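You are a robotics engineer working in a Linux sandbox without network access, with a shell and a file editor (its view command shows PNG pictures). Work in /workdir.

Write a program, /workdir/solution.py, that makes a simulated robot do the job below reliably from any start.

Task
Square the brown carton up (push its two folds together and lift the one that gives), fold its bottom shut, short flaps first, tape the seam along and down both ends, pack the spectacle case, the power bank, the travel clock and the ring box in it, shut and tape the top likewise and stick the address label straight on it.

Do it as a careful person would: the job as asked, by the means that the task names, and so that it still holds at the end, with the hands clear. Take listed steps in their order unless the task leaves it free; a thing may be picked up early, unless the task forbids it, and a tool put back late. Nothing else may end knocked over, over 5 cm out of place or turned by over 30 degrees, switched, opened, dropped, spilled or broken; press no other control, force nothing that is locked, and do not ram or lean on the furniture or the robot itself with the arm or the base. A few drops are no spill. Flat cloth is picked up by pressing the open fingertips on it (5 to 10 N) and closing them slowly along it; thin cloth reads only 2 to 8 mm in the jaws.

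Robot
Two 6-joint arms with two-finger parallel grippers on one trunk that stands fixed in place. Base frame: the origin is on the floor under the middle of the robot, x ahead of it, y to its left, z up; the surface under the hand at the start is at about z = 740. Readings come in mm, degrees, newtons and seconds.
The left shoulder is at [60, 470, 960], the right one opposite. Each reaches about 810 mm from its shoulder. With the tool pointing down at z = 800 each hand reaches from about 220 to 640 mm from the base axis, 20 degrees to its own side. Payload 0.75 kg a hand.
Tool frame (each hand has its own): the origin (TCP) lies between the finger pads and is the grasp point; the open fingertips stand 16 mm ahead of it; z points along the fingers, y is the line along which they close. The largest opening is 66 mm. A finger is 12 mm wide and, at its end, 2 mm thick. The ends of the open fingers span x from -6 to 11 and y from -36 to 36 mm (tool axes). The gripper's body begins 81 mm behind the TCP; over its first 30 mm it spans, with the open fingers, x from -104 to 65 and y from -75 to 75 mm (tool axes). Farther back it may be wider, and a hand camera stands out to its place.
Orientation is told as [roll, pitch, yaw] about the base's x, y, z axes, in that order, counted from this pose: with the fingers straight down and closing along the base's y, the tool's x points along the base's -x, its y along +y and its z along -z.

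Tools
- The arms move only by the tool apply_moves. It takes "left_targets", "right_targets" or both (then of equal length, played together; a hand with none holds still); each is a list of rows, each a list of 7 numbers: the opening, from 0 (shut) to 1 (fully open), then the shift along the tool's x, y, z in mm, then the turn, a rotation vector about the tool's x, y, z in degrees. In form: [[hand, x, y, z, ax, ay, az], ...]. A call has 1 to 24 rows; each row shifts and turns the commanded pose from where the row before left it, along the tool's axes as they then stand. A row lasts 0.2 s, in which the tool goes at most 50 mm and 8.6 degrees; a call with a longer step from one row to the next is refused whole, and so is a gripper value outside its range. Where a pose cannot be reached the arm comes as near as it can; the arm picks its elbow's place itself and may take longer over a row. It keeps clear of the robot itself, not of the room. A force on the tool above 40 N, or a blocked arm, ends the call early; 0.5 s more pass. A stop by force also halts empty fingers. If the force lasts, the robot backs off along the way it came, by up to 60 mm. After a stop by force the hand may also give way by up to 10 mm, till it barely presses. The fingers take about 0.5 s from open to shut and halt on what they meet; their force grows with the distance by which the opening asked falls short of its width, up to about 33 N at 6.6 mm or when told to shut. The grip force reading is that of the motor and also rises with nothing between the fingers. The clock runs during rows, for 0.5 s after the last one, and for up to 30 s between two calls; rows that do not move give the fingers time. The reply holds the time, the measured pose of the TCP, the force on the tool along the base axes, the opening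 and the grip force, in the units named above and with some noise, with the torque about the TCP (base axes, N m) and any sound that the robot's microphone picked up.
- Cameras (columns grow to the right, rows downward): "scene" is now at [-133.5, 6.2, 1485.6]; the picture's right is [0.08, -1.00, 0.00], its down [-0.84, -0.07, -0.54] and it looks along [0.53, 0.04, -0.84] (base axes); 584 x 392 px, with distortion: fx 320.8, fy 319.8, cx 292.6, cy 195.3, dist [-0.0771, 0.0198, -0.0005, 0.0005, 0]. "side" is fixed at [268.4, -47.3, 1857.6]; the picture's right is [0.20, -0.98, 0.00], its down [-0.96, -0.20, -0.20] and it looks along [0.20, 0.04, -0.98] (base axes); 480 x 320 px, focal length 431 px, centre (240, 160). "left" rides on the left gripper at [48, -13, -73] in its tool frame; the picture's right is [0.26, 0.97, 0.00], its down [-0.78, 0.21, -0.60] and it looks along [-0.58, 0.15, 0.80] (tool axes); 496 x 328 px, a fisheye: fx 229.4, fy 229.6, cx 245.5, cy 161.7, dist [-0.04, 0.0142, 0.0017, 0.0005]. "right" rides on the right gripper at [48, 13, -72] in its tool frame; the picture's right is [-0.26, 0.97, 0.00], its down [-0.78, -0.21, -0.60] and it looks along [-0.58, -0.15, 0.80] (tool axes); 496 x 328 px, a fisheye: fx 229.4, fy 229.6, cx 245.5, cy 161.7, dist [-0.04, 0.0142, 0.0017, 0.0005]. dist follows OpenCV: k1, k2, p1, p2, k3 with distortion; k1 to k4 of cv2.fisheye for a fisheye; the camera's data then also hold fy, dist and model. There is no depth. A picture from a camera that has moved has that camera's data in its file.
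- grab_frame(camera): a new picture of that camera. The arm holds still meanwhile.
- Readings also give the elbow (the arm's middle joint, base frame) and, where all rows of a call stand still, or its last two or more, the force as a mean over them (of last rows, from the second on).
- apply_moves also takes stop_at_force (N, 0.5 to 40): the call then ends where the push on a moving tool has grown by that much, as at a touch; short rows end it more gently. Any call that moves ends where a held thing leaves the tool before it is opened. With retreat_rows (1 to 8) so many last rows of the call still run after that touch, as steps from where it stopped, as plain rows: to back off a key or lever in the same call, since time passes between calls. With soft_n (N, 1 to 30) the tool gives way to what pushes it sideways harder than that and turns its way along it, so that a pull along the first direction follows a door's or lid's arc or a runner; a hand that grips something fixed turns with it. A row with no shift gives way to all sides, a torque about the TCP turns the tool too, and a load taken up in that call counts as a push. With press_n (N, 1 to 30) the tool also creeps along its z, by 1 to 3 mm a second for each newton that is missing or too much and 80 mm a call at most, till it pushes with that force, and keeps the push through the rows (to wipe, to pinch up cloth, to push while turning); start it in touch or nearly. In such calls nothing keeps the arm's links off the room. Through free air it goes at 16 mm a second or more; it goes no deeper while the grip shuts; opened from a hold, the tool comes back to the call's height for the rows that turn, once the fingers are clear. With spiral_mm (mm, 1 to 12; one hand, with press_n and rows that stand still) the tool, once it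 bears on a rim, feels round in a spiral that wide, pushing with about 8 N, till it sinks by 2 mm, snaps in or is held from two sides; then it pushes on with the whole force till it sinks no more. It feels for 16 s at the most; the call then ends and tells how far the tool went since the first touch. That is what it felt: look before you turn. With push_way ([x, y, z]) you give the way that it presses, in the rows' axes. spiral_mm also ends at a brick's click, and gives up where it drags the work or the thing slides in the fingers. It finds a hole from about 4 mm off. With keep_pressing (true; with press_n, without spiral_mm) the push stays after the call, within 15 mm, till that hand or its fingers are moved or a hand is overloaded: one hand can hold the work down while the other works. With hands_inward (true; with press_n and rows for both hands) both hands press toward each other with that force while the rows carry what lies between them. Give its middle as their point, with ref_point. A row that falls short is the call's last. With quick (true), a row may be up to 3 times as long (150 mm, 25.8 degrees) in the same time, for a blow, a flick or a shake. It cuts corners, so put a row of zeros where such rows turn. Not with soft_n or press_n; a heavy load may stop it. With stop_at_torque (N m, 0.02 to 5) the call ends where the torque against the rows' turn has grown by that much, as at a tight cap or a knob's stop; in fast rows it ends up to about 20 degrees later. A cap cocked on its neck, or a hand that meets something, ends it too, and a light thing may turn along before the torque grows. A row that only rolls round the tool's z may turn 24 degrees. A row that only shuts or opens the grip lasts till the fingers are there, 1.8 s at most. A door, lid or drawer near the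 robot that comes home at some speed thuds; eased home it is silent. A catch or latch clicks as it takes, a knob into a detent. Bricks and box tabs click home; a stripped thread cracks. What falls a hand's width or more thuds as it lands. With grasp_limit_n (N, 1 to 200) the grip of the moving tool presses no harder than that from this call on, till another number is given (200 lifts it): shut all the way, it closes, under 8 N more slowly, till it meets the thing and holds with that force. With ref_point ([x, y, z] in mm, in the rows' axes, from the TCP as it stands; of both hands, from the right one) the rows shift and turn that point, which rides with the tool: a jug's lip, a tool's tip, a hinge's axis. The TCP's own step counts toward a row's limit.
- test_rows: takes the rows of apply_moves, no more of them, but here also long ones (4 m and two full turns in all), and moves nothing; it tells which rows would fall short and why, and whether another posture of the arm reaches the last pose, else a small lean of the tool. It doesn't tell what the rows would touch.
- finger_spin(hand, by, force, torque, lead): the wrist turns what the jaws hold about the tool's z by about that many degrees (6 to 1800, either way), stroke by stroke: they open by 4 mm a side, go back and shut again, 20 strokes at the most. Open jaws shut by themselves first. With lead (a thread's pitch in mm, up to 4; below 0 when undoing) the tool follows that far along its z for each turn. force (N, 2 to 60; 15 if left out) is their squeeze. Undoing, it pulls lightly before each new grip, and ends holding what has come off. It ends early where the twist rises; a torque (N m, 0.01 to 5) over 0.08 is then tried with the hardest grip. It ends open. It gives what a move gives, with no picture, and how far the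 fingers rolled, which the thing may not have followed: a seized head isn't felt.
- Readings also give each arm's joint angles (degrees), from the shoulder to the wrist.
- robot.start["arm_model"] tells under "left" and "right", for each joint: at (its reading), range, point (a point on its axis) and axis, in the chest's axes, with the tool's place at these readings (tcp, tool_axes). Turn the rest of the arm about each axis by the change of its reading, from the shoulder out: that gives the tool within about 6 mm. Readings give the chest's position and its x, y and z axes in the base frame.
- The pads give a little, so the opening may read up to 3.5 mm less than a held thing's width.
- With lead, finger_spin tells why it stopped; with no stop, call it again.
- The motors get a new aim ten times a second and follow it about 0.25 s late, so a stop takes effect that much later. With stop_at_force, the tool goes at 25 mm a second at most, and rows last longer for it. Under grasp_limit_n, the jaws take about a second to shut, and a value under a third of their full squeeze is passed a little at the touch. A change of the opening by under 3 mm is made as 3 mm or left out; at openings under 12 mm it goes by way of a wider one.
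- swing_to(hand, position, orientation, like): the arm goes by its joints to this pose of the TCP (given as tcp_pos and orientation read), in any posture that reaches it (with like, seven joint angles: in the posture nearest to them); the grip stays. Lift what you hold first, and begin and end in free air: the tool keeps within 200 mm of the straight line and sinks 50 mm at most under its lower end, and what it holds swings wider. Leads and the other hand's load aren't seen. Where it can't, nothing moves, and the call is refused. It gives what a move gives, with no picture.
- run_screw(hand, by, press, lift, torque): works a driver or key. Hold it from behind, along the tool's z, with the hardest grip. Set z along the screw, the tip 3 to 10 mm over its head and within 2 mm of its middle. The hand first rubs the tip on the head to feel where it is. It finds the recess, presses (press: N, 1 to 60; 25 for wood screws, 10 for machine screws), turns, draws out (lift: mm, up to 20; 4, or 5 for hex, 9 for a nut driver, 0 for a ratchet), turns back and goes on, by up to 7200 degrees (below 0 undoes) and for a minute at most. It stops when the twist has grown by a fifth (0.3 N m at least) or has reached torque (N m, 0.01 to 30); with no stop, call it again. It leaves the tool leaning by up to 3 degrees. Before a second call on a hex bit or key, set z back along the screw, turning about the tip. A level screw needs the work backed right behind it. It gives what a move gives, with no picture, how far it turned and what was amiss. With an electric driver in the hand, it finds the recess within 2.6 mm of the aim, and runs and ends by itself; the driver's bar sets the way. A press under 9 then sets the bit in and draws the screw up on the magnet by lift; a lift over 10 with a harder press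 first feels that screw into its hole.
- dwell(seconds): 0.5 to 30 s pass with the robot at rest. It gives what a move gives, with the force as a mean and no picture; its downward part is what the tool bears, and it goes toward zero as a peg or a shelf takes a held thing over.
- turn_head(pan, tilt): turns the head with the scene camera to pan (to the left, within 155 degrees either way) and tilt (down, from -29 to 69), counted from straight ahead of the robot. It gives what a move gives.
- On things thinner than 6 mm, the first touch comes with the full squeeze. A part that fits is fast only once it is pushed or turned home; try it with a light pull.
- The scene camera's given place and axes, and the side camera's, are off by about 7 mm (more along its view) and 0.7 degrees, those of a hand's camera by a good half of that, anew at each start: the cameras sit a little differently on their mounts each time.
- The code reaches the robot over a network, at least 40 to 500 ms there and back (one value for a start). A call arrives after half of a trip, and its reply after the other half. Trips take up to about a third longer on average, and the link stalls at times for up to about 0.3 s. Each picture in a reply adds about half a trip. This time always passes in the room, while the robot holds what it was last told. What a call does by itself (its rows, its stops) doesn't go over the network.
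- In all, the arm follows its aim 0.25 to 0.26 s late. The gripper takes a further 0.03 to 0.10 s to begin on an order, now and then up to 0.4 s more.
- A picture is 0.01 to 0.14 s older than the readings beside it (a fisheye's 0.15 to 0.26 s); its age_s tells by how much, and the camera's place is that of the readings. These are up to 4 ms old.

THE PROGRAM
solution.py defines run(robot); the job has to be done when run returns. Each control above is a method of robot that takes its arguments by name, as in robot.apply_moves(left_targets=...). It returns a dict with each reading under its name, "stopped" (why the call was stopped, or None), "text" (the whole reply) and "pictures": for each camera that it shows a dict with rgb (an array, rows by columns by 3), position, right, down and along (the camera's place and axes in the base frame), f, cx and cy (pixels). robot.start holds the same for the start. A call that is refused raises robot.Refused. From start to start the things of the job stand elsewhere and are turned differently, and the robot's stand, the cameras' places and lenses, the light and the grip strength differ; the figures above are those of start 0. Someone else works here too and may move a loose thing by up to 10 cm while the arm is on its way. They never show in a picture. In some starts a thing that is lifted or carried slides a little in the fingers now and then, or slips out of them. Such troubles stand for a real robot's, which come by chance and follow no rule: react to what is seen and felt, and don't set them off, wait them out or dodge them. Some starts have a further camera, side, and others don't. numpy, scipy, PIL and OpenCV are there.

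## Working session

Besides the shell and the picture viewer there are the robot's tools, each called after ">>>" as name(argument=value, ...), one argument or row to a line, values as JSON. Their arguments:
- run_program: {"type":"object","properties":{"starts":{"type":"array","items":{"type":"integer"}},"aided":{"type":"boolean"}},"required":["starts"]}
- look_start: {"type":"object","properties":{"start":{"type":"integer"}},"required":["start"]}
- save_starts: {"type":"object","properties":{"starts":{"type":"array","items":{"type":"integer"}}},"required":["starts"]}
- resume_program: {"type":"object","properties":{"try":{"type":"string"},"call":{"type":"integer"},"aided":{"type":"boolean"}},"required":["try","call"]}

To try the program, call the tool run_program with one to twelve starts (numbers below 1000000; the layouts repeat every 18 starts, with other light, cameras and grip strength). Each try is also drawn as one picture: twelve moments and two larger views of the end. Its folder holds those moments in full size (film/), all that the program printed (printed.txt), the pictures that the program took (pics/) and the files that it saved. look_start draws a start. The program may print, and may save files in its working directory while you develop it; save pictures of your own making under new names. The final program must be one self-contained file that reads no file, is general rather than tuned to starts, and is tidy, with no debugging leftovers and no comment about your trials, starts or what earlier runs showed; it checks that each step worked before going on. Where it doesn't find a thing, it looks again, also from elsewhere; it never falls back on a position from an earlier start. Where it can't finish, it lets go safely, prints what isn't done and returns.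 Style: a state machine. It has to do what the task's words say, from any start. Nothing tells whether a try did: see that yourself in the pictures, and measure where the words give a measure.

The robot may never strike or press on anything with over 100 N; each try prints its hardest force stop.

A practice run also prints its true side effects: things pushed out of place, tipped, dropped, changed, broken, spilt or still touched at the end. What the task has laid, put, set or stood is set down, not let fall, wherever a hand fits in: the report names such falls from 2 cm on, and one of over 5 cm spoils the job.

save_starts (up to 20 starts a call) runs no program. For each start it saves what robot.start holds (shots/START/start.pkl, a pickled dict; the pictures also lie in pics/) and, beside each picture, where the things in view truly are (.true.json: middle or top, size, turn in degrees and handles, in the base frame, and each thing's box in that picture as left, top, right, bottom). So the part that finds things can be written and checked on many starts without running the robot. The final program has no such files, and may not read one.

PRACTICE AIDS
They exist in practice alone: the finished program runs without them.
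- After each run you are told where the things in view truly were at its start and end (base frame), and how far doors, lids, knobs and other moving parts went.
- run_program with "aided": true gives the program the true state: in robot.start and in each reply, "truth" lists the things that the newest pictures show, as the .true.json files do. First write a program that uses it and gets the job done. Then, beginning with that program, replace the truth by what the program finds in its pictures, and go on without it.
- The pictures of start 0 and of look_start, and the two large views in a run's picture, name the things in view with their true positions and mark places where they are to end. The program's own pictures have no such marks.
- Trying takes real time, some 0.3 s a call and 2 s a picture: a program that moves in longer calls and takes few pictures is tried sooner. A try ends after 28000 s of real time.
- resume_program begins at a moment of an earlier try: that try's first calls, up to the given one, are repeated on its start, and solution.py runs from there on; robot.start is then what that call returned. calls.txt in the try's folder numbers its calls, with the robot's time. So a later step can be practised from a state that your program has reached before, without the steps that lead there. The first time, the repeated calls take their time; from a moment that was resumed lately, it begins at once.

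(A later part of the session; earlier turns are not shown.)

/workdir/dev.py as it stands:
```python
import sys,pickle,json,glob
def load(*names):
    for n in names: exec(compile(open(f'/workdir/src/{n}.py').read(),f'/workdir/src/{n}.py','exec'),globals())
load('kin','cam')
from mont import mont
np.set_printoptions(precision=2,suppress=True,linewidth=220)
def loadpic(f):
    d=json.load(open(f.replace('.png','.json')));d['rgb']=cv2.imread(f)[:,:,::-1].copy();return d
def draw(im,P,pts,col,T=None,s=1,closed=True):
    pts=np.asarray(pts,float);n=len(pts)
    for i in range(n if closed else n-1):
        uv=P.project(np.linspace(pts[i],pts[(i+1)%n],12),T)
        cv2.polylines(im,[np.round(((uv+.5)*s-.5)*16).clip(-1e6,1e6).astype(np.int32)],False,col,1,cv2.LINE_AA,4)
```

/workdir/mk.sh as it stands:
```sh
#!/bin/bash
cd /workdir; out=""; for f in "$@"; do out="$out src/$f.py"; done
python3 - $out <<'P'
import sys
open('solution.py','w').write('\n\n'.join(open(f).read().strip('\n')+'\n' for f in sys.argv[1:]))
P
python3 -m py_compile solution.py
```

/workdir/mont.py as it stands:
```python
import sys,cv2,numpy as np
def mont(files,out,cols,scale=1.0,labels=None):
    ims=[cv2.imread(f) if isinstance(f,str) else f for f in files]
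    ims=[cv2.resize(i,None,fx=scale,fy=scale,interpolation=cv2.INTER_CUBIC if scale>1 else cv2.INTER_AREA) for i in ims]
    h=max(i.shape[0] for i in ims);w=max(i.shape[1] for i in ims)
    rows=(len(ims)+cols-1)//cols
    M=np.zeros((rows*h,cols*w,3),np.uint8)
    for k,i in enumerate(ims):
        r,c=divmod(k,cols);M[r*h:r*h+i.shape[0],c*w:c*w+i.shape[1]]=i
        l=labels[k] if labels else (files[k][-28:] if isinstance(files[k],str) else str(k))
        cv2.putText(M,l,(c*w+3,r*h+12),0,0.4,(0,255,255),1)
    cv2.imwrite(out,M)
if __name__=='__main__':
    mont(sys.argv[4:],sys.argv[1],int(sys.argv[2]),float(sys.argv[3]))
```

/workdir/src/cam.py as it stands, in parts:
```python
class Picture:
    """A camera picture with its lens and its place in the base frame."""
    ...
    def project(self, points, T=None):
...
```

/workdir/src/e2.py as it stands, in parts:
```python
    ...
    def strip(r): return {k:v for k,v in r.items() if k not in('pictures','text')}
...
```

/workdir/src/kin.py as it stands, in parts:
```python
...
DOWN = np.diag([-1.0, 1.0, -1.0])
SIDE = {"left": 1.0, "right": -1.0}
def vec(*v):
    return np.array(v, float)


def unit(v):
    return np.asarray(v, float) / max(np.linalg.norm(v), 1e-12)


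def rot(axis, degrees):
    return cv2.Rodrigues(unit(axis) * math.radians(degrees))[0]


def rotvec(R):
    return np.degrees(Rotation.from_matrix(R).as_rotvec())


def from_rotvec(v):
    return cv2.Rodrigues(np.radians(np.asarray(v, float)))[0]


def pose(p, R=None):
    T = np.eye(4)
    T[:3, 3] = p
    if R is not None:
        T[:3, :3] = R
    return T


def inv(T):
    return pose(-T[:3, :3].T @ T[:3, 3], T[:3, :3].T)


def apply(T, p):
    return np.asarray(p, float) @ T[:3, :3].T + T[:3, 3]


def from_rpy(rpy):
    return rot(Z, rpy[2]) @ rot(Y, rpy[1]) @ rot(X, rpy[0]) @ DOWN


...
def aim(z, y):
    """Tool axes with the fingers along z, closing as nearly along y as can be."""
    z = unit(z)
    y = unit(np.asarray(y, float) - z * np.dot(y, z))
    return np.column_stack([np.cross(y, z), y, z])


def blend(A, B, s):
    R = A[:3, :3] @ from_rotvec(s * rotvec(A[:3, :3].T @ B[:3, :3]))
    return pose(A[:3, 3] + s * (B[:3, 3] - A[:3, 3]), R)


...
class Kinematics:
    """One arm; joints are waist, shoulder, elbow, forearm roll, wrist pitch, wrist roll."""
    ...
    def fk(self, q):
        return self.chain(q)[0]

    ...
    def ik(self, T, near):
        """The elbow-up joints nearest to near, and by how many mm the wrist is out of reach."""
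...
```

View /workdir/v/a.png

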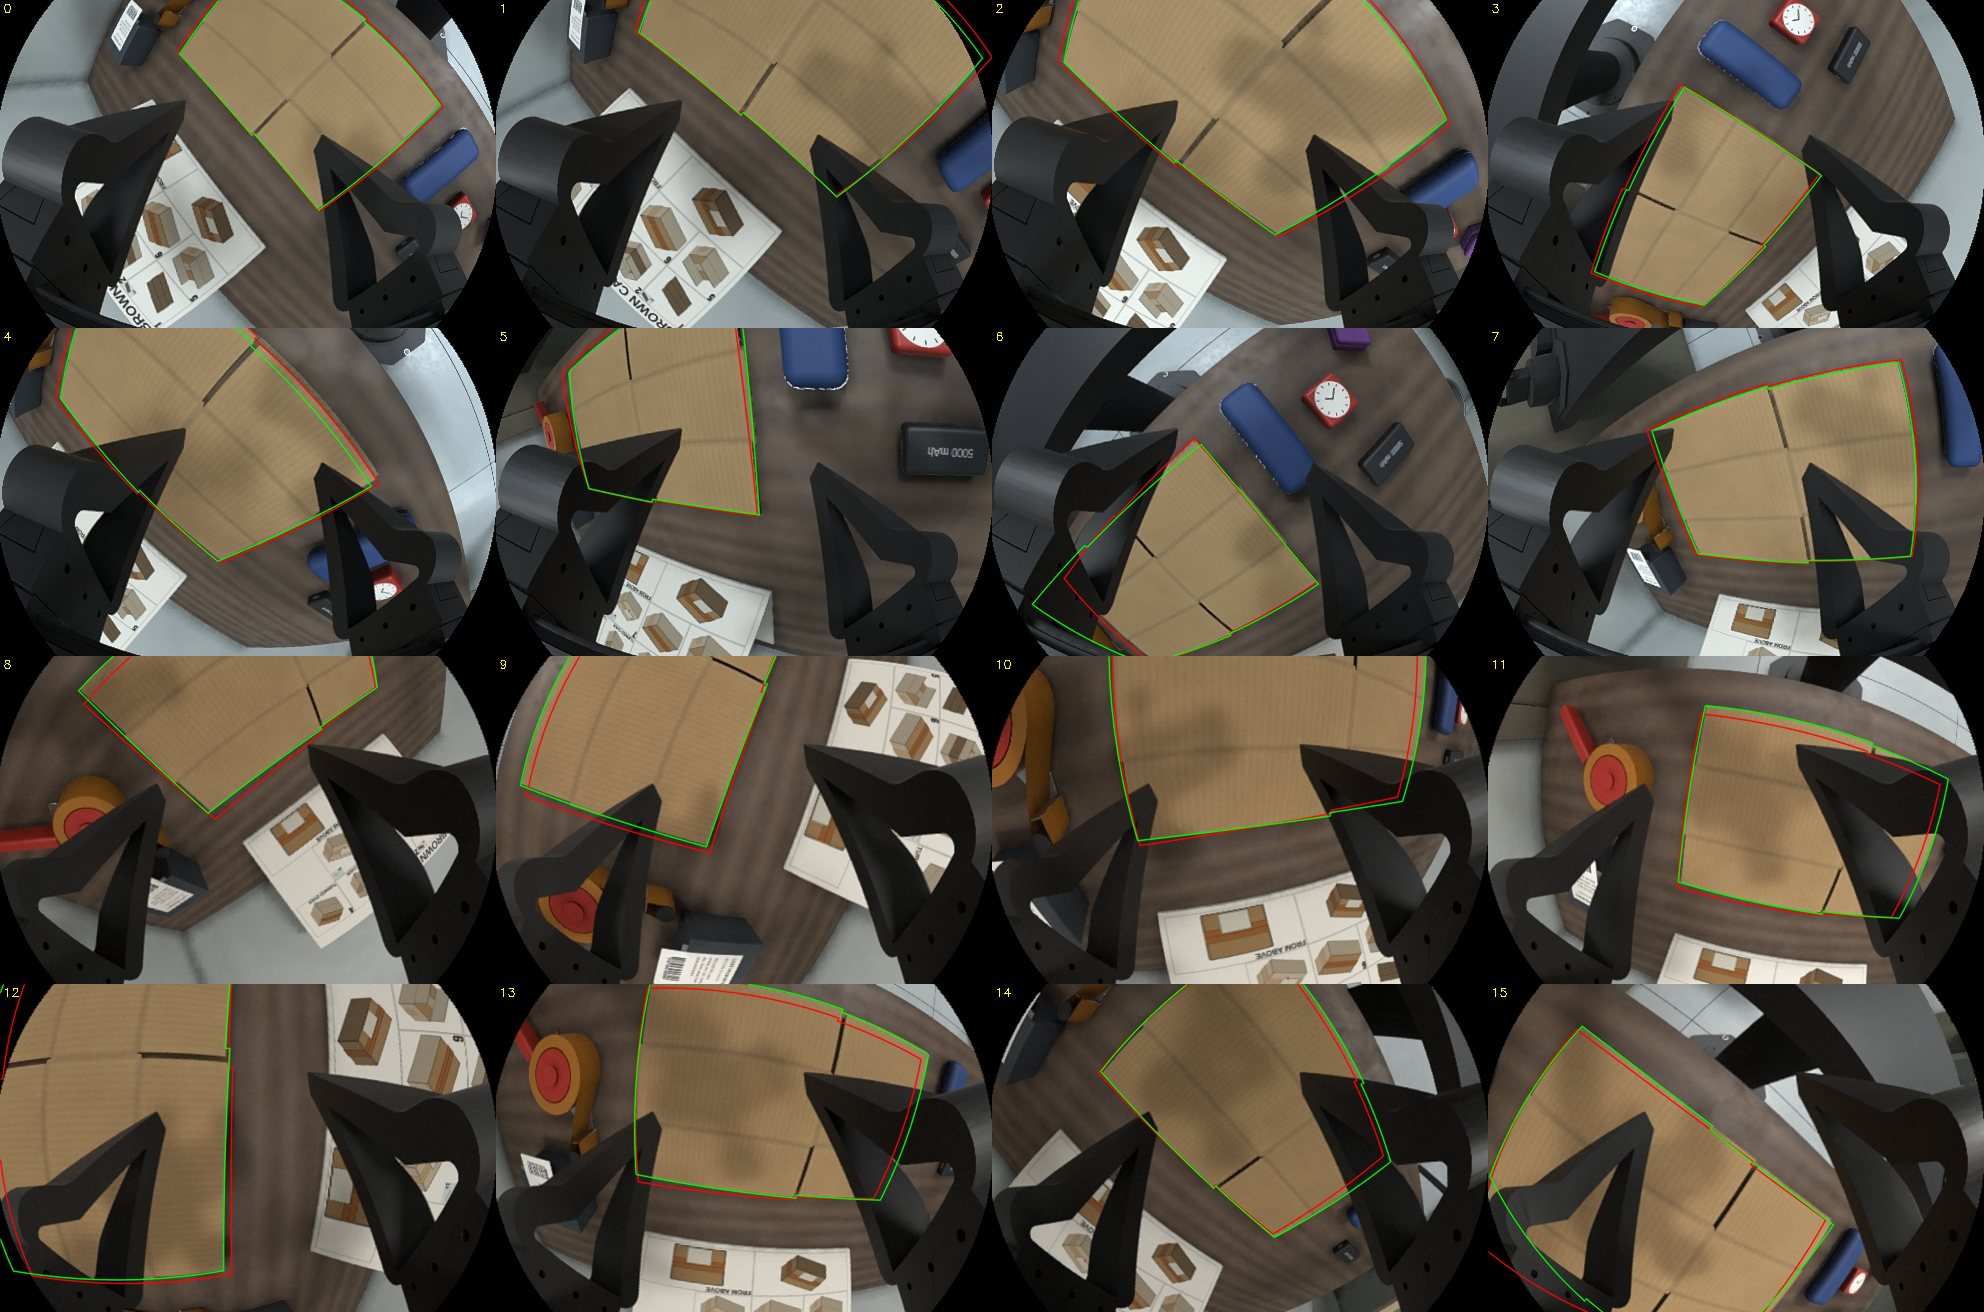

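```bash
cd /workdir; cat > an3.py <<'E'
from dev import *
for run in sys.argv[1:]:
  L=pickle.load(open(f'runs/{run}/log.pkl','rb'))
  for h in SIDE:
    k=Kinematics(h)
    def data(x):
        D=pose(L[0][0][h][:3,3]+x[:3],from_rotvec(x[3:6])@L[0][0][h][:3,:3])@inv(L[0][0][h])
        E=[];S=[];Q=[]
        for i in range(1,len(L)):
            cmd,r=L[i]
            if np.allclose(cmd[h],L[i-1][0][h]): continue
            q=np.delete(r[h+'_joint angles'],2);T=pose(r[h+'_tcp_pos'],from_rpy(r[h+'_orientation']));q,_=k.ik(T,q)
            qc,_=k.ik(D@cmd[h],q);qp,_=k.ik(D@blend(L[i-1][0][h],cmd[h],.8),q)
            E.append(qc-q);S.append(np.where(abs(qc-qp)>1,np.sign(qc-qp),0));Q.append(q)
        return np.array(E),np.array(S),np.array(Q)
    def f(x):
        E,S,Q=data(x);return ((E-S*x[6:12]-np.r_[0,x[12:14],0,0,0])*abs(S)).ravel()
    r=least_squares(f,np.zeros(14),loss='soft_l1',f_scale=.2,diff_step=None,x_scale=1.0)
    E,S,Q=data(r.x);print(run,h,L[0][1][h+'_orientation'],'init',r.x[:6],'db',r.x[6:12],'bias',r.x[12:],'rms',np.sqrt((r.fun.reshape(-1,6)**2).sum(0)/abs(S).sum(0)))
E
python3 an3.py 003_start1 004_start1 004_start7 004_start10
```

```text
003_start1 left [0.3, 0.6, -0.1] init [ 1.28 -1.05  6.41 -0.22 -1.07 -0.13] db [0.25 0.98 0.53 0.3  0.23 0.32] bias [-0.93 -0.29] rms [0.17 0.17 0.25 0.13 0.24 0.25]
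003_start1 right [-0.8, 0.4, 0.1] init [-1.35  0.03 10.87  1.23 -0.68 -0.08] db [0.21 0.85 0.34 0.19 0.04 0.17] bias [-1.45  0.15] rms [0.15 0.22 0.31 0.14 0.19 0.22]
004_start1 left [0.3, 0.6, -0.1] init [ 0.93 -1.44  8.12 -0.26 -0.79 -0.11] db [0.2  1.21 0.49 0.27 0.19 0.37] bias [-1.37 -0.58] rms [0.13 0.45 0.47 0.11 0.33 0.24]
004_start1 right [-0.8, 0.4, 0.1] init [ 1.75  0.43  1.04 -0.24  0.71  0.07] db [0.09 0.91 0.4  0.15 0.35 0.19] bias [-0.04 -0.4 ] rms [0.14 0.23 0.32 0.09 0.17 0.23]
004_start7 left [0.4, 0.5, -0.1] init [ 0.29  0.72  9.   -0.18 -0.63 -0.03] db [0.14 0.87 0.28 0.21 0.39 0.21] bias [-1.29 -0.25] rms [0.09 0.27 0.35 0.16 0.31 0.22]
004_start7 right [-0.6, 0.5, 0.0] init [ 1.17  1.14  9.27  0.43 -0.31  0.05] db [0.12 0.98 0.43 0.28 0.33 0.24] bias [-0.97 -0.7 ] rms [0.08 0.24 0.25 0.24 0.21 0.15]
004_start10 left [0.1, 0.7, -0.1] init [-0.65  0.69  7.54 -0.39 -0.74  0.04] db [0.18 0.92 0.45 0.17 0.19 0.28] bias [-1.5  -0.45] rms [0.08 0.26 0.32 0.1  0.31 0.18]
004_start10 right [-0.7, 0.3, 0.1] init [ 1.23  0.47 11.07  0.53 -0.4   0.05] db [0.17 1.07 0.4  0.35 0.21 0.23] bias [-1.19 -0.55] rms [0.09 0.33 0.23 0.19 0.17 0.19]
```

```bash
cd /workdir; cat > src/arm.py <<'E'
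PLAY = vec(0.17, 0.95, 0.42, 0.24, 0.25, 0.25)
OPENING = 66.0
TICK = 0.2


class Failed(Exception):
    """A step did not work out."""


class Arm:
    """Tracks one arm's command and leads each joint by its friction band."""

    def __init__(self, name, reply):
        self.name = name
        self.kin = Kinematics(name)
        self.read(reply)
        self.grip = round(self.width / OPENING, 2)
        self.trim = np.zeros(6)
        self.anchor()

    def read(self, reply):
        n = self.name
        self.T = pose(reply[n + "_tcp_pos"], from_rpy(reply[n + "_orientation"]))
        self.q = np.delete(reply[n + "_joint angles"], 2)
        self.width = reply[n + "_width"]
        self.force = vec(*reply.get(n + "_mean force", reply[n + "_contact_force"]))

    def anchor(self):
        self.goal = self.T.copy()
        self.q_goal = self.kin.ik(self.T, self.q)[0]
        self.lead = np.zeros(6)
        self.command = self.kin.fk(self.q_goal)

    def lag(self):
        return self.goal[:3, 3] - self.T[:3, 3]

    def row(self, goal, grip):
        q = self.kin.ik(goal, self.q_goal)[0]
        self.lead = np.clip(self.lead + 6 * (q - self.q_goal), -PLAY, PLAY)
        self.goal, self.q_goal, self.grip = goal, q, grip
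        target = self.kin.fk(q + self.lead + self.trim)
        step = inv(self.command) @ target
        shift, turn = step[:3, 3], rotvec(step[:3, :3])
        scale = min(1.0, 49.5 / max(np.linalg.norm(shift), 1e-9), 8.5 / max(np.linalg.norm(turn), 1e-9))
        self.command = self.command @ pose(shift * scale, from_rotvec(turn * scale))
        return [float(v) for v in (grip, *(shift * scale), *(turn * scale))]

    def correct(self):
        error = self.q_goal - self.kin.ik(self.T, self.q)[0]
        lead = np.where(np.abs(error) > 0.08, PLAY * np.sign(error), self.lead)
        self.trim += np.clip(0.8 * error * (lead * self.lead > 0.5 * PLAY ** 2), -1.5, 1.5)
        self.lead = lead


class Body:
    """Both arms and the cameras."""

    def __init__(self, robot):
        self.robot = robot
        self.arms = {name: Arm(name, robot.start) for name in SIDE}
        self.left, self.right = self.arms["left"], self.arms["right"]

    def update(self, reply):
        for arm in self.arms.values():
            arm.read(reply)
        return reply

    def look(self, camera):
        return Picture(self.robot.grab_frame(camera=camera)["pictures"][camera])

    def play(self, steps, **options):
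        """Runs lists of (pose, grip) for one arm or both; False where a stop ended them."""
        count = max(len(s) for s in steps.values())
        for first in range(0, count, 24):
            rows = {name + "_targets": [self.arms[name].row(*s[min(i, len(s) - 1)])
                                        for i in range(first, min(count, first + 24))]
                    for name, s in steps.items()}
            reply = self.update(self.robot.apply_moves(**rows, **options))
            if reply["stopped"]:
                print("stopped:", reply["stopped"])
                for name in steps:
                    self.arms[name].anchor()
                return False
        return True

    def move(self, speed=120.0, turn=30.0, rest=1, grip=None, settle=0, **paths):
        """Moves the named arms together through their poses."""
        options = {k: paths.pop(k) for k in list(paths) if k not in SIDE}
        paths = {n: [self.arms[n].goal] + (list(p) if isinstance(p, list) else [p]) for n, p in paths.items()}
        legs = max(len(p) for p in paths.values())
        paths = {n: p + p[-1:] * (legs - len(p)) for n, p in paths.items()}
        times = [0.0]
        for i in range(1, legs):
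            times.append(times[-1] + max(1e-3, *(max(
                np.linalg.norm(p[i][:3, 3] - p[i - 1][:3, 3]) / speed,
                np.linalg.norm(rotvec(p[i - 1][:3, :3].T @ p[i][:3, :3])) / turn) for p in paths.values())))
        count = int(math.ceil(times[-1] / TICK))
        where = np.interp(np.arange(1, count + 1) / count * times[-1], times, np.arange(legs))
        steps = {}
        for n, p in paths.items():
            g = self.arms[n].grip if grip is None else grip
            poses = [blend(p[min(int(w), legs - 2)], p[min(int(w), legs - 2) + 1], w - min(int(w), legs - 2))
                     for w in where]
            steps[n] = [(T, g) for T in poses + poses[-1:] * rest]
        done = self.play(steps, **options)
        if done and settle:
            self.settle(*paths, within=settle)
        return done

    def settle(self, *names, within=1.5):
        for _ in range(4):
            off = [self.arms[n] for n in names if np.linalg.norm(self.arms[n].lag()) > within]
            if not off:
                return
            for arm in off:
                arm.correct()
            self.play({arm.name: [(arm.goal, arm.grip)] * 2 for arm in off})

    def jaws(self, name, grip, rows=3, **options):
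        self.play({name: [(self.arms[name].goal, grip)] * rows}, **options)
        return self.arms[name].width
E
cat > src/dbg.py <<'E'
import pickle, glob, os, json
np.set_printoptions(precision=1, suppress=True, linewidth=200)
class Spy:
    def __init__(s, robot):
        s.r = robot; s.start = robot.start; s.Refused = robot.Refused; s.n = 0; s.t = robot.start['t']
        s.truth = robot.start.get('truth'); s.log = []; s.pics = []
    def __getattr__(s, k):
        f = getattr(s.r, k)
        def g(**a):
            r = f(**a); s.n += 1; s.t = r.get('t', s.t); s.truth = r.get('truth', s.truth); s.last = r
            for line in r['text'].split('\n'):
                if any(w in line.split(':')[0] for w in ('sound', 'hear', 'micro', 'note')): print('   !!', s.n, line)
            if k == 'grab_frame': s.pics.append((s.n, a['camera'], r['pictures'][a['camera']], s.truth))
            return r
        return g
def T_(spy, name):
    for t in spy.truth or []:
        if t['name'] == name or t['name'] == 'brown carton ' + name: return t
def tell(b, label='', pics=()):
    spy = b.robot
    for c in pics: b.look(c)
    s = ''
    for t in spy.truth or []:
        n = t['name'].replace('brown carton', '').strip()
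        if 'now' in t: s += ' %s=%d' % (''.join(w[0] for w in n.split()) if not n.startswith('back') else 'k' + ''.join(w[0] for w in n.split()[1:]), t['now'])
    c = T_(spy, 'inside'); d = T_(spy, 'brown carton')
    print('#%d t%.0f %s' % (spy.n, spy.t, label), *['| %s %s lag%s F%s w%.0f' % (a.name[0], a.T[:3, 3].round(), a.lag().round(), a.force.round(), a.width) for a in b.arms.values()])
    if pics: print('     ', s, 'in', c and (c['top'], c['yaw']), 'fw', d and (d['centre'], d['yaw'], d['tilt']))
def save(b, name, **extra):
    spy = b.robot
    b.update(spy.dwell(seconds=0.5))
    pickle.dump(dict(t=spy.t, n=spy.n, arms=b.arms, extra=extra, name=name, tcp=spy.last['right_tcp_pos']), open('ck_%s_%d.pkl' % (name, spy.n), 'wb'))
    print('== checkpoint', name, 'call', spy.n)
def begin(robot):
    spy = Spy(robot); b = Body(spy)
    if spy.t > 0:
        for f in sorted(glob.glob('/workdir/runs/*/ck_*.pkl'), reverse=True):
            try: c = pickle.load(open(f, 'rb'))
            except Exception: continue
            if abs(c['t'] - spy.t) < 0.11 and np.linalg.norm(np.subtract(c['tcp'], robot.start['right_tcp_pos'])) < 1.5:
                b.arms = c['arms']; b.left, b.right = b.arms['left'], b.arms['right']; spy.n = c['n']; b.update(robot.start)
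                print('resumed', f); return b, c['name'], c['extra']
        print('NO CHECKPOINT at', spy.t)
    return b, None, {}
def tip(p, z, y, ahead=16):
    R = aim(z, y); return pose(np.asarray(p, float) - ahead * R[:, 2], R)
def dirn(az, el):
    az, el = math.radians(az), math.radians(el); return vec(math.cos(az) * math.cos(el), math.sin(az) * math.cos(el), -math.sin(el))
E
cat > src/e3.py <<'E'
def run(robot):
    b,ck,ex=begin(robot);L,R=b.left,b.right
    b.robot.turn_head(pan=0,tilt=50)
    lz,ly=dirn(-90,45),X
    rz,ry=dirn(90,45),-X
    b.move(left=tip((445,185,850),lz,ly),right=tip((445,-265,850),rz,ry),grip=0);tell(b,'above')
    b.settle('left','right');tell(b,'settled',['scene','side'])
    print(L.q,R.q)
    for z in (770,760,755,750,745,740,735,730):
        b.move(left=tip((445,185,z),lz,ly),right=tip((445,-265,z),rz,ry),speed=40);tell(b,z)
    tell(b,'',['left','right'])
    save(b,'down')
    for y in range(-255,-214,10):
        b.move(left=tip((445,max(185-(y+265),160),739),lz,ly),right=tip((445,y,740),rz,ry),speed=30);tell(b,y,['scene'])
    for a in range(10,101,10):
        r=160
        b.move(right=tip((445,-75-r*math.cos(math.radians(a)),742+r*math.sin(math.radians(a))),rz,ry),speed=40);tell(b,a,['scene'])
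    save(b,'sq')
E
./mk.sh kin cam arm dbg e3
```

```text
(no output)
```

>>> run_program(
  starts=[1],
  aided=true,
)

```text
start 1: the program crashed; ended at 31 s after 19 calls; force stops 5, the hardest at 45 N; side effects: parcel gun is still touched; lost case is still touched; lost case does not stay where it was left; picture: runs/005_start1/film.png
truly, at the start (base frame, mm): brown carton middle [445.0, 45.0, 742.0], turned -90.0 degrees; spectacle case middle [370.0, 235.0, 757.0], turned -2.0 degrees; brown carton inside top [400.0, 45.0, 828.0], turned -90.0 degrees; power bank middle [486.0, 354.0, 751.0], turned -85.0 degrees; travel clock middle [381.0, 326.0, 753.0], turned 92.0 degrees; ring box middle [322.0, 421.0, 757.0], turned 148.0 degrees; address label middle [605.0, -410.0, 815.0], turned -90.0 degrees; brown carton front bottom flap middle [351.0, 45.0, 742.0], turned to 0.0 degrees (shut 90.0, open 0.0); brown carton back bottom flap middle [351.0, -125.0, 752.0], turned to 0.0 degrees (shut 90.0, open 0.0); brown carton left bottom flap middle [355.0, 80.0, 749.0], turned to 0.0 degrees (shut 90.0, open 0.0); brown carton back wall middle [445.0, -125.0, 752.0], turned to 178.0 degrees (shut 90.0, open 0.0); brown carton left wall middle [445.0, 80.0, 749.0], turned to 2.0 degrees (shut 90.0, open 0.0); brown carton front top flap middle [539.0, 45.0, 742.0], turned to 0.0 degrees (shut 90.0, open 0.0); brown carton left top flap middle [535.0, 80.0, 749.0], turned to 0.0 degrees (shut 90.0, open 0.0); brown carton back top flap middle [539.0, -125.0, 752.0], turned to 0.0 degrees (shut 90.0, open 0.0); red tape gun middle [411.0, -396.0, 769.0], turned 45.0 degrees
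truly, at the end (base frame, mm): brown carton middle [445.0, 45.0, 742.0], turned -90.0 degrees; spectacle case middle [377.0, 223.0, 764.0], turned 1.0 degrees; brown carton inside top [400.0, 45.0, 828.0], turned -90.0 degrees; power bank middle [486.0, 354.0, 751.0], turned -85.0 degrees; travel clock middle [381.0, 326.0, 753.0], turned 92.0 degrees; ring box middle [322.0, 421.0, 757.0], turned 148.0 degrees; address label middle [605.0, -410.0, 815.0], turned -90.0 degrees; red tape gun middle [425.0, -392.0, 769.0], turned 45.0 degrees; brown carton left wall middle [445.0, 80.0, 749.0], turned to 2.0 degrees (shut 90.0, open 0.0); brown carton left top flap middle [535.0, 80.0, 749.0], turned to 0.0 degrees (shut 90.0, open 0.0); brown carton left bottom flap middle [355.0, 80.0, 749.0], turned to 0.0 degrees (shut 90.0, open 0.0); brown carton back wall middle [445.0, -125.0, 752.0], turned to 178.0 degrees (shut 90.0, open 0.0); brown carton front top flap middle [539.0, 45.0, 742.0], turned to 0.0 degrees (shut 90.0, open 0.0); brown carton back top flap middle [539.0, -125.0, 752.0], turned to 0.0 degrees (shut 90.0, open 0.0); brown carton front bottom flap middle [351.0, 45.0, 742.0], turned to 0.0 degrees (shut 90.0, open 0.0); brown carton back bottom flap middle [351.0, -125.0, 752.0], turned to 0.0 degrees (shut 90.0, open 0.0)
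truly, parts that move: brown carton front bottom flap turns from 90 (shut) to 0 (open) degrees: 0 at the start, 0 to 0 on the way, 0 at the end; brown carton back bottom flap turns from 90 (shut) to 0 (open) degrees: 0 at the start, 0 to 0 on the way, 0 at the end; brown carton left bottom flap turns from 90 (shut) to 0 (open) degrees: 0 at the start, 0 to 0 on the way, 0 at the end; brown carton back wall turns from 90 (shut) to 0 (open) degrees: 178 at the start, 178 to 178 on the way, 178 at the end; brown carton left wall turns from 90 (shut) to 0 (open) degrees: 2 at the start, 2 to 2 on the way, 2 at the end; brown carton front top flap turns from 90 (shut) to 0 (open) degrees: 0 at the start, 0 to 0 on the way, 0 at the end; brown carton left top flap turns from 90 (shut) to 0 (open) degrees: 0 at the start, 0 to 0 on the way, 0 at the end; brown carton back top flap turns from 90 (shut) to 0 (open) degrees: 0 at the start, 0 to 0 on the way, 0 at the end
-2. -23.] F[-15.  -5.  33.] w0
stopped: stopped in row 2 (right hand): the force on the tool passed its limit at 40 N (the readings are from after the stop); the commanded pose is now the measured one
#12 t20 750 | l [451. 193. 780.] lag[0. 0. 0.] F[ 1. -0.  1.] w0 | r [ 456. -273.  791.] lag[0. 0. 0.] F[ 2. -1.  5.] w0
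stopped: stopped in row 6 (right hand): the force on the tool passed its limit at 40 N (the readings are from after the stop); the commanded pose is now the measured one
#13 t22 745 | l [451. 189. 780.] lag[0. 0. 0.] F[-1. -1.  1.] w0 | r [ 457. -273.  789.] lag[0. 0. 0.] F[-3. -1.  6.] w0
stopped: stopped in row 6 (right hand): the force on the tool passed its limit at 40 N (the readings are from after the stop); the commanded pose is now the measured one
#14 t24 740 | l [454. 188. 780.] lag[0. 0. 0.] F[ 1. -1.  0.] w0 | r [ 459. -273.  790.] lag[0. 0. 0.] F[-3. -0.  6.] w0
stopped: stopped in row 6 (right hand): the force on the tool passed its limit at 40 N (the readings are from after the stop); the commanded pose is now the measured one
#15 t26 735 | l [454. 186. 779.] lag[0. 0. 0.] F[ 0. -2.  1.] w0 | r [ 465. -273.  790.] lag[0. 0. 0.] F[10.  0.  2.] w0
stopped: stopped in row 7 (right hand): the force on the tool passed its limit at 45 N (the readings are from after the stop); the commanded pose is now the measured one
#16 t28 730 | l [455. 185. 779.] lag[0. 0. 0.] F[ 0. -1.  0.] w0 | r [ 466. -274.  790.] lag[0. 0. 0.] F[-3. -1.  6.] w0
#18 t28  | l [455. 185. 779.] lag[0. 0. 0.] F[ 0. -1.  0.] w0 | r [ 466. -274.  790.] lag[0. 0. 0.] F[-3. -1.  6.] w0
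       lw=2 ltf=0 lbf=0 kw=178 ftf=0 ktf=0 fbf=0 kbf=0 in ([400.0, 45.0, 828.0], -90.0) fw ([445.0, 45.0, 742.0], -90.0, 0)
Traceback (most recent call last):
  File "solution.py", line 364, in run
    save(b,'down')
    ~~~~^^^^^^^^^^
  File "solution.py", line 334, in save
    pickle.dump(dict(t=spy.t, n=spy.n, arms=b.arms, extra=extra, name=name, tcp=spy.last['right_tcp_pos']), open('ck_%s_%d.pkl' % (name, spy.n), 'wb'))
    ~~~~~~~~~~~^^^^^^^^^^^^^^^^^^^^^^^^^^^^^^^^^^^^^^^^^^^^^^^^^^^^^^^^^^^^^^^^^^^^^^^^^^^^^^^^^^^^^^^^^^^^^^^^^^^^^^^^^^^^^^^^^^^^^^^^^^^^^^^^^^^^^^^^
_pickle.PicklingError: Can't pickle <class '<run_path>.Arm'>: import of module '<run_path>' failed
```

```bash
cd /workdir; python3 - <<'E'
s=open('src/dbg.py').read()
s=s.replace("arms=b.arms, extra","arms={n:{k:v for k,v in a.__dict__.items() if k!='kin'} for n,a in b.arms.items()}, extra")
s=s.replace("b.arms = c['arms']; b.left, b.right = b.arms['left'], b.arms['right']; spy.n","[a.__dict__.update(c['arms'][n]) for n,a in b.arms.items()]; spy.n")
s+='''
def campose(h,p,at,right):
    s=SIDE[h]
    C=np.column_stack([[.26*s,.97,0],[-.78,.21*s,-.6],[-.58,.15*s,.8]]);C=aim(C[:,2],C[:,1])
    z=unit(np.array(at,float)-p);x=unit(np.array(right,float)-z*np.dot(right,z));R=np.column_stack([x,np.cross(z,x),z])@C.T
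    return pose(np.array(p)-R@vec(48,-13*s,-72),R)
'''
open('src/dbg.py','w').write(s)
E
cat > src/e4.py <<'E'
def run(robot):
    b,ck,ex=begin(robot);L,R=b.left,b.right
    b.robot.turn_head(pan=0,tilt=40)
    out=[]
    b.move(right=pose((400,-200,950),aim(dirn(90,55),X)),left=pose((400,300,1000),DOWN))
    for yaw,g in ((0,1),(90,1),(90,0),(45,0),(0,0),(-90,0)):
        b.move(left=pose((400,60,900),rot(Z,yaw)@DOWN),grip=g,settle=2,turn=40);tell(b,yaw)
        out.append((L.T,g,b.robot.grab_frame(camera='right')['pictures']['right']))
    pickle.dump(out,open('hand.pkl','wb'))
E
./mk.sh kin cam arm dbg e4; head -c 1800 runs/005_start1/printed.txt
```

```text
#2 t6 above | l [447. 197. 860.] lag[-2. -0.  1.] F[-10.   4.   3.] w0 | r [ 442. -276.  858.] lag[ 3. -1.  3.] F[-11.  -0.   2.] w0
#8 t11 settled | l [444. 196. 862.] lag[ 1. -0. -1.] F[ 1. -1. -7.] w0 | r [ 446. -277.  861.] lag[-1.  1.  0.] F[-3.  0. -7.] w0
       lw=2 kw=178 lbf=0 ltf=0 kbf=0 ktf=0 fbf=0 ftf=0 in ([400.0, 45.0, 828.0], -90.0) fw ([445.0, 45.0, 742.0], -90.0, 0)
[  19.1   25.7  106.3   60.6   50.  -113.4] [   7.7   23.5  110.5   57.3   56.  -120.2]
#9 t16 770 | l [446. 198. 783.] lag[-1. -1. -2.] F[-9.  2.  5.] w0 | r [ 448. -276.  789.] lag[-4. -1. -8.] F[-10.  -3.  16.] w0
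#10 t17 760 | l [448. 196. 780.] lag[-3.  0. -8.] F[-9.  3. 11.] w0 | r [ 453. -274.  789.] lag[ -8.  -2. -18.] F[-18.  -4.  28.] w0
#11 t19 755 | l [450. 195. 780.] lag[ -5.   2. -13.] F[-8.  2. 16.] w0 | r [ 455. -274.  789.] lag[-10.  -2. -23.] F[-15.  -5.  33.] w0
stopped: stopped in row 2 (right hand): the force on the tool passed its limit at 40 N (the readings are from after the stop); the commanded pose is now the measured one
#12 t20 750 | l [451. 193. 780.] lag[0. 0. 0.] F[ 1. -0.  1.] w0 | r [ 456. -273.  791.] lag[0. 0. 0.] F[ 2. -1.  5.] w0
stopped: stopped in row 6 (right hand): the force on the tool passed its limit at 40 N (the readings are from after the stop); the commanded pose is now the measured one
#13 t22 745 | l [451. 189. 780.] lag[0. 0. 0.] F[-1. -1.  1.] w0 | r [ 457. -273.  789.] lag[0. 0. 0.] F[-3. -1.  6.] w0
stopped: stopped in row 6 (right hand): the force on the tool passed its limit at 40 N (the readings are from after the stop); the commanded pose is now the measured one
#14 t24 740 | l [454. 188. 780.] lag[0. 0. 0.] F[ 1. -1.  0.] w0 | r [ 459. -273.  790.] lag[0. 0. 0.] F[-3. -0.  6.] w0
stopped: stopped in row 6 (right hand): the force on t
```

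>>> run_program(
  starts=[1],
)

```text
start 1: the program ran to its end; ended at 37 s after 22 calls; force stops 0; side effects: none; picture: runs/006_start1/film.png
truly, at the start (base frame, mm): brown carton middle [445.0, 45.0, 742.0], turned -90.0 degrees; spectacle case middle [370.0, 235.0, 757.0], turned -2.0 degrees; brown carton inside top [400.0, 45.0, 828.0], turned -90.0 degrees; power bank middle [486.0, 354.0, 751.0], turned -85.0 degrees; travel clock middle [381.0, 326.0, 753.0], turned 92.0 degrees; ring box middle [322.0, 421.0, 757.0], turned 148.0 degrees; address label middle [605.0, -410.0, 815.0], turned -90.0 degrees; brown carton front bottom flap middle [351.0, 45.0, 742.0], turned to 0.0 degrees (shut 90.0, open 0.0); brown carton back bottom flap middle [351.0, -125.0, 752.0], turned to 0.0 degrees (shut 90.0, open 0.0); brown carton left bottom flap middle [355.0, 80.0, 749.0], turned to 0.0 degrees (shut 90.0, open 0.0); brown carton back wall middle [445.0, -125.0, 752.0], turned to 178.0 degrees (shut 90.0, open 0.0); brown carton left wall middle [445.0, 80.0, 749.0], turned to 2.0 degrees (shut 90.0, open 0.0); brown carton front top flap middle [539.0, 45.0, 742.0], turned to 0.0 degrees (shut 90.0, open 0.0); brown carton left top flap middle [535.0, 80.0, 749.0], turned to 0.0 degrees (shut 90.0, open 0.0); brown carton back top flap middle [539.0, -125.0, 752.0], turned to 0.0 degrees (shut 90.0, open 0.0); red tape gun middle [411.0, -396.0, 769.0], turned 45.0 degrees
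truly, at the end (base frame, mm): brown carton middle [445.0, 45.0, 742.0], turned -90.0 degrees; spectacle case middle [370.0, 235.0, 757.0], turned -2.0 degrees; brown carton inside top [400.0, 45.0, 828.0], turned -90.0 degrees; power bank middle [486.0, 354.0, 751.0], turned -85.0 degrees; travel clock middle [381.0, 326.0, 753.0], turned 92.0 degrees; ring box middle [322.0, 421.0, 757.0], turned 148.0 degrees; address label middle [605.0, -410.0, 815.0], turned -90.0 degrees; brown carton left bottom flap middle [355.0, 80.0, 749.0], turned to 0.0 degrees (shut 90.0, open 0.0); brown carton left wall middle [445.0, 80.0, 749.0], turned to 2.0 degrees (shut 90.0, open 0.0); brown carton front bottom flap middle [351.0, 45.0, 742.0], turned to 0.0 degrees (shut 90.0, open 0.0); brown carton left top flap middle [535.0, 80.0, 749.0], turned to 0.0 degrees (shut 90.0, open 0.0); brown carton back bottom flap middle [351.0, -125.0, 752.0], turned to 0.0 degrees (shut 90.0, open 0.0); brown carton front top flap middle [539.0, 45.0, 742.0], turned to 0.0 degrees (shut 90.0, open 0.0); brown carton back wall middle [445.0, -125.0, 752.0], turned to 178.0 degrees (shut 90.0, open 0.0); red tape gun middle [411.0, -396.0, 769.0], turned 45.0 degrees; brown carton back top flap middle [539.0, -125.0, 752.0], turned to 0.0 degrees (shut 90.0, open 0.0)
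truly, parts that move: brown carton front bottom flap turns from 90 (shut) to 0 (open) degrees: 0 at the start, 0 to 0 on the way, 0 at the end; brown carton back bottom flap turns from 90 (shut) to 0 (open) degrees: 0 at the start, 0 to 0 on the way, 0 at the end; brown carton left bottom flap turns from 90 (shut) to 0 (open) degrees: 0 at the start, 0 to 0 on the way, 0 at the end; brown carton back wall turns from 90 (shut) to 0 (open) degrees: 178 at the start, 178 to 178 on the way, 178 at the end; brown carton left wall turns from 90 (shut) to 0 (open) degrees: 2 at the start, 2 to 2 on the way, 2 at the end; brown carton front top flap turns from 90 (shut) to 0 (open) degrees: 0 at the start, 0 to 0 on the way, 0 at the end; brown carton left top flap turns from 90 (shut) to 0 (open) degrees: 0 at the start, 0 to 0 on the way, 0 at the end; brown carton back top flap turns from 90 (shut) to 0 (open) degrees: 0 at the start, 0 to 0 on the way, 0 at the end
#7 t14 0 | l [402.  58. 902.] lag[-2.  2. -2.] F[-1.  1. -6.] w66 | r [ 399. -201.  948.] lag[1. 1. 2.] F[ 8.  3. -2.] w66
#11 t21 90 | l [399.  60. 901.] lag[ 1. -0. -1.] F[ 11. -14.  -1.] w66 | r [ 399. -201.  949.] lag[1. 1. 1.] F[ 5.  2. -2.] w66
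#14 t25 90 | l [401.  61. 900.] lag[-1. -1.  0.] F[-3.  4. -1.] w0 | r [ 399. -201.  949.] lag[1. 1. 1.] F[ 4.  3. -1.] w66
#16 t28 45 | l [402.  61. 900.] lag[-2. -1.  0.] F[1. 0. 2.] w0 | r [ 399. -201.  950.] lag[1. 1. 0.] F[ 5.  3. -3.] w66
#18 t31 0 | l [401.  61. 900.] lag[-1. -1.  0.] F[-6.  6. -1.] w0 | r [ 399. -201.  950.] lag[1. 1. 0.] F[ 4.  2. -1.] w66
#21 t36 -90 | l [399.  58. 901.] lag[ 1.  2. -1.] F[ 1. -1.  1.] w0 | r [ 399. -201.  950.] lag[ 1.  1. -0.] F[ 4.  2. -0.] w66
```

```bash
cd /workdir; cat > an4.py <<'E'
from dev import *
H=pickle.load(open('runs/006_start1/hand.pkl','rb'));ims=[]
for k,ax in ((0,0),(1,1),(2,1),(4,0)):
    T,g,d=H[k];P=Picture(d);s=2.5
    u,v=np.meshgrid(np.arange(-120,120,1/s),np.arange(-220,40,1/s))
    pts=np.zeros(u.shape+(3,));pts[...,ax]=u;pts[...,2]=v
    uv=P.project(apply(T,pts.reshape(-1,3))).reshape(u.shape+(2,)).astype(np.float32)
    im=cv2.remap(P.rgb[:,:,::-1],uv[...,0],uv[...,1],cv2.INTER_CUBIC);im=(255*(im/255.)**.55).astype(np.uint8)
    for a in range(-120,120,20):
        cv2.line(im,(int((a+120)*s),0),(int((a+120)*s),8),(0,255,0));cv2.putText(im,str(a),(int((a+120)*s)-8,28),0,.35,(0,255,0))
        for c in range(-220,40,20): cv2.circle(im,(int((a+120)*s),int((c+220)*s)),1,(0,0,255),-1)
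    for a in range(-200,40,20): cv2.putText(im,str(a),(0,int((a+220)*s)+3),0,.35,(0,255,0))
    ims.append(im);print(apply(inv(T),P.T[:3,3]))
mont(ims,'v/a.png',2,1)
E
python3 an4.py
```

```text
[ -10.92 -262.69 -130.84]
[ 263.78  -14.35 -135.97]
[ 265.95  -10.41 -135.19]
[  -8.42 -266.28 -136.07]
```

View /workdir/v/a.png

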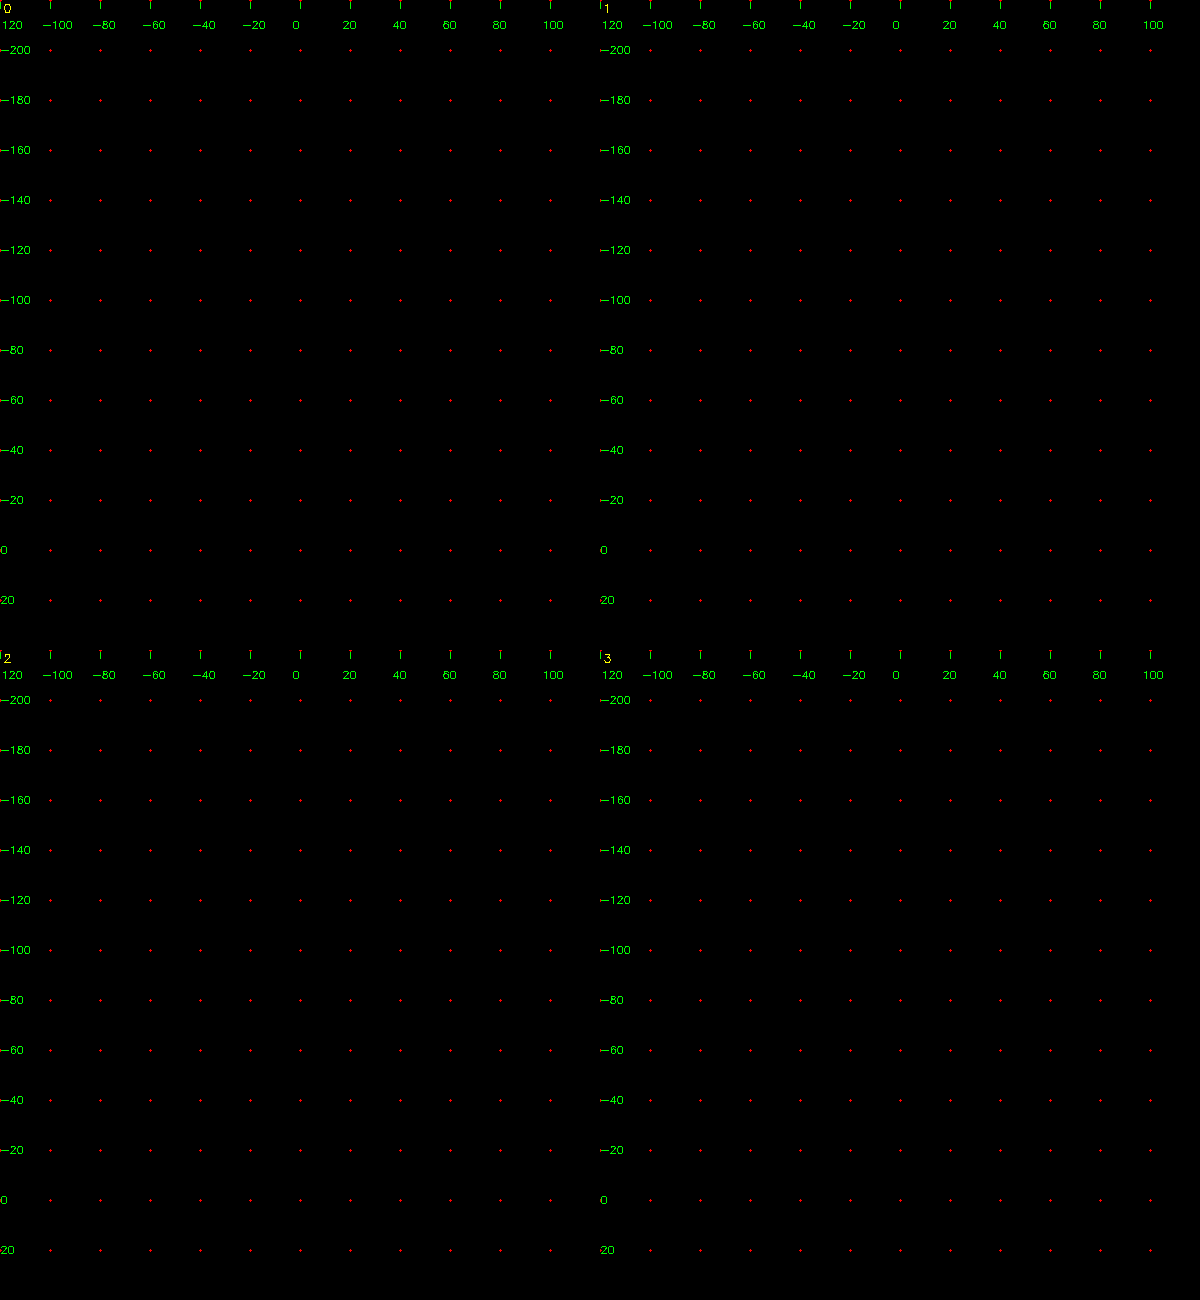

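```bash
cd /workdir; sed -i 's/right=pose((400,-200,950),aim(dirn(90,55),X))/right=pose((400,-190,950),aim(dirn(90,45),-X))/; s/pose((400,60,900)/pose((420,60,930)/' src/e4.py; ./mk.sh kin cam arm dbg e4; sed -i 's#runs/006_start1#runs/007_start1#' an4.py
```

```text
(no output)
```

>>> run_program(
  starts=[1],
)

```text
start 1: the program ran to its end; ended at 42 s after 25 calls; force stops 0; side effects: none; picture: runs/007_start1/film.png
truly, at the start (base frame, mm): brown carton middle [445.0, 45.0, 742.0], turned -90.0 degrees; spectacle case middle [370.0, 235.0, 757.0], turned -2.0 degrees; brown carton inside top [400.0, 45.0, 828.0], turned -90.0 degrees; power bank middle [486.0, 354.0, 751.0], turned -85.0 degrees; travel clock middle [381.0, 326.0, 753.0], turned 92.0 degrees; ring box middle [322.0, 421.0, 757.0], turned 148.0 degrees; address label middle [605.0, -410.0, 815.0], turned -90.0 degrees; brown carton front bottom flap middle [351.0, 45.0, 742.0], turned to 0.0 degrees (shut 90.0, open 0.0); brown carton back bottom flap middle [351.0, -125.0, 752.0], turned to 0.0 degrees (shut 90.0, open 0.0); brown carton left bottom flap middle [355.0, 80.0, 749.0], turned to 0.0 degrees (shut 90.0, open 0.0); brown carton back wall middle [445.0, -125.0, 752.0], turned to 178.0 degrees (shut 90.0, open 0.0); brown carton left wall middle [445.0, 80.0, 749.0], turned to 2.0 degrees (shut 90.0, open 0.0); brown carton front top flap middle [539.0, 45.0, 742.0], turned to 0.0 degrees (shut 90.0, open 0.0); brown carton left top flap middle [535.0, 80.0, 749.0], turned to 0.0 degrees (shut 90.0, open 0.0); brown carton back top flap middle [539.0, -125.0, 752.0], turned to 0.0 degrees (shut 90.0, open 0.0); red tape gun middle [411.0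, -396.0, 769.0], turned 45.0 degrees
truly, at the end (base frame, mm): brown carton middle [445.0, 45.0, 742.0], turned -90.0 degrees; spectacle case middle [370.0, 235.0, 757.0], turned -2.0 degrees; brown carton inside top [400.0, 45.0, 828.0], turned -90.0 degrees; power bank middle [486.0, 354.0, 751.0], turned -85.0 degrees; travel clock middle [381.0, 326.0, 753.0], turned 92.0 degrees; ring box middle [322.0, 421.0, 757.0], turned 148.0 degrees; address label middle [605.0, -410.0, 815.0], turned -90.0 degrees; brown carton left wall middle [445.0, 80.0, 749.0], turned to 2.0 degrees (shut 90.0, open 0.0); brown carton left bottom flap middle [355.0, 80.0, 749.0], turned to 0.0 degrees (shut 90.0, open 0.0); brown carton front bottom flap middle [351.0, 45.0, 742.0], turned to 0.0 degrees (shut 90.0, open 0.0); brown carton back bottom flap middle [351.0, -125.0, 752.0], turned to 0.0 degrees (shut 90.0, open 0.0); brown carton back wall middle [445.0, -125.0, 752.0], turned to 178.0 degrees (shut 90.0, open 0.0); brown carton left top flap middle [535.0, 80.0, 749.0], turned to 0.0 degrees (shut 90.0, open 0.0); brown carton front top flap middle [539.0, 45.0, 742.0], turned to 0.0 degrees (shut 90.0, open 0.0); brown carton back top flap middle [539.0, -125.0, 752.0], turned to 0.0 degrees (shut 90.0, open 0.0); red tape gun middle [411.0, -396.0, 769.0], turned 45.0 degrees
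truly, parts that move: brown carton front bottom flap turns from 90 (shut) to 0 (open) degrees: 0 at the start, 0 to 0 on the way, 0 at the end; brown carton back bottom flap turns from 90 (shut) to 0 (open) degrees: 0 at the start, 0 to 0 on the way, 0 at the end; brown carton left bottom flap turns from 90 (shut) to 0 (open) degrees: 0 at the start, 0 to 0 on the way, 0 at the end; brown carton back wall turns from 90 (shut) to 0 (open) degrees: 178 at the start, 178 to 178 on the way, 178 at the end; brown carton left wall turns from 90 (shut) to 0 (open) degrees: 2 at the start, 2 to 2 on the way, 2 at the end; brown carton front top flap turns from 90 (shut) to 0 (open) degrees: 0 at the start, 0 to 0 on the way, 0 at the end; brown carton left top flap turns from 90 (shut) to 0 (open) degrees: 0 at the start, 0 to 0 on the way, 0 at the end; brown carton back top flap turns from 90 (shut) to 0 (open) degrees: 0 at the start, 0 to 0 on the way, 0 at the end
#7 t15 0 | l [419.  59. 930.] lag[ 1.  1. -0.] F[ 2. -1. -5.] w66 | r [ 400. -191.  949.] lag[0. 1. 1.] F[-5. -2.  0.] w66
#12 t23 90 | l [419.  61. 929.] lag[ 1. -1.  1.] F[ 5. -6.  4.] w66 | r [ 400. -191.  949.] lag[-0.  1.  1.] F[-4. -1.  2.] w66
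#15 t27 90 | l [419.  60. 930.] lag[ 1. -0.  0.] F[-13.  15.  -5.] w0 | r [ 400. -191.  949.] lag[-0.  1.  1.] F[-3.  0.  1.] w66
#17 t30 45 | l [420.  61. 930.] lag[ 0. -1. -0.] F[-0.  0.  2.] w0 | r [ 401. -191.  949.] lag[-1.  1.  1.] F[-3. -0.  1.] w66
#19 t32 0 | l [420.  59. 932.] lag[-0.  1. -2.] F[-5.  4.  1.] w0 | r [ 401. -191.  949.] lag[-1.  1.  1.] F[-2. -1.  2.] w66
#24 t41 -90 | l [418.  60. 930.] lag[ 2.  0. -0.] F[-2.  1. -6.] w0 | r [ 401. -191.  949.] lag[-1.  1.  1.] F[-1. -1.  0.] w66
```

```bash
cd /workdir; python3 an4.py
```

```text
[  32.04 -335.74  -35.64]
[337.36  32.68 -37.58]
[336.84  29.95 -35.78]
[  33.5  -335.33  -33.45]
```

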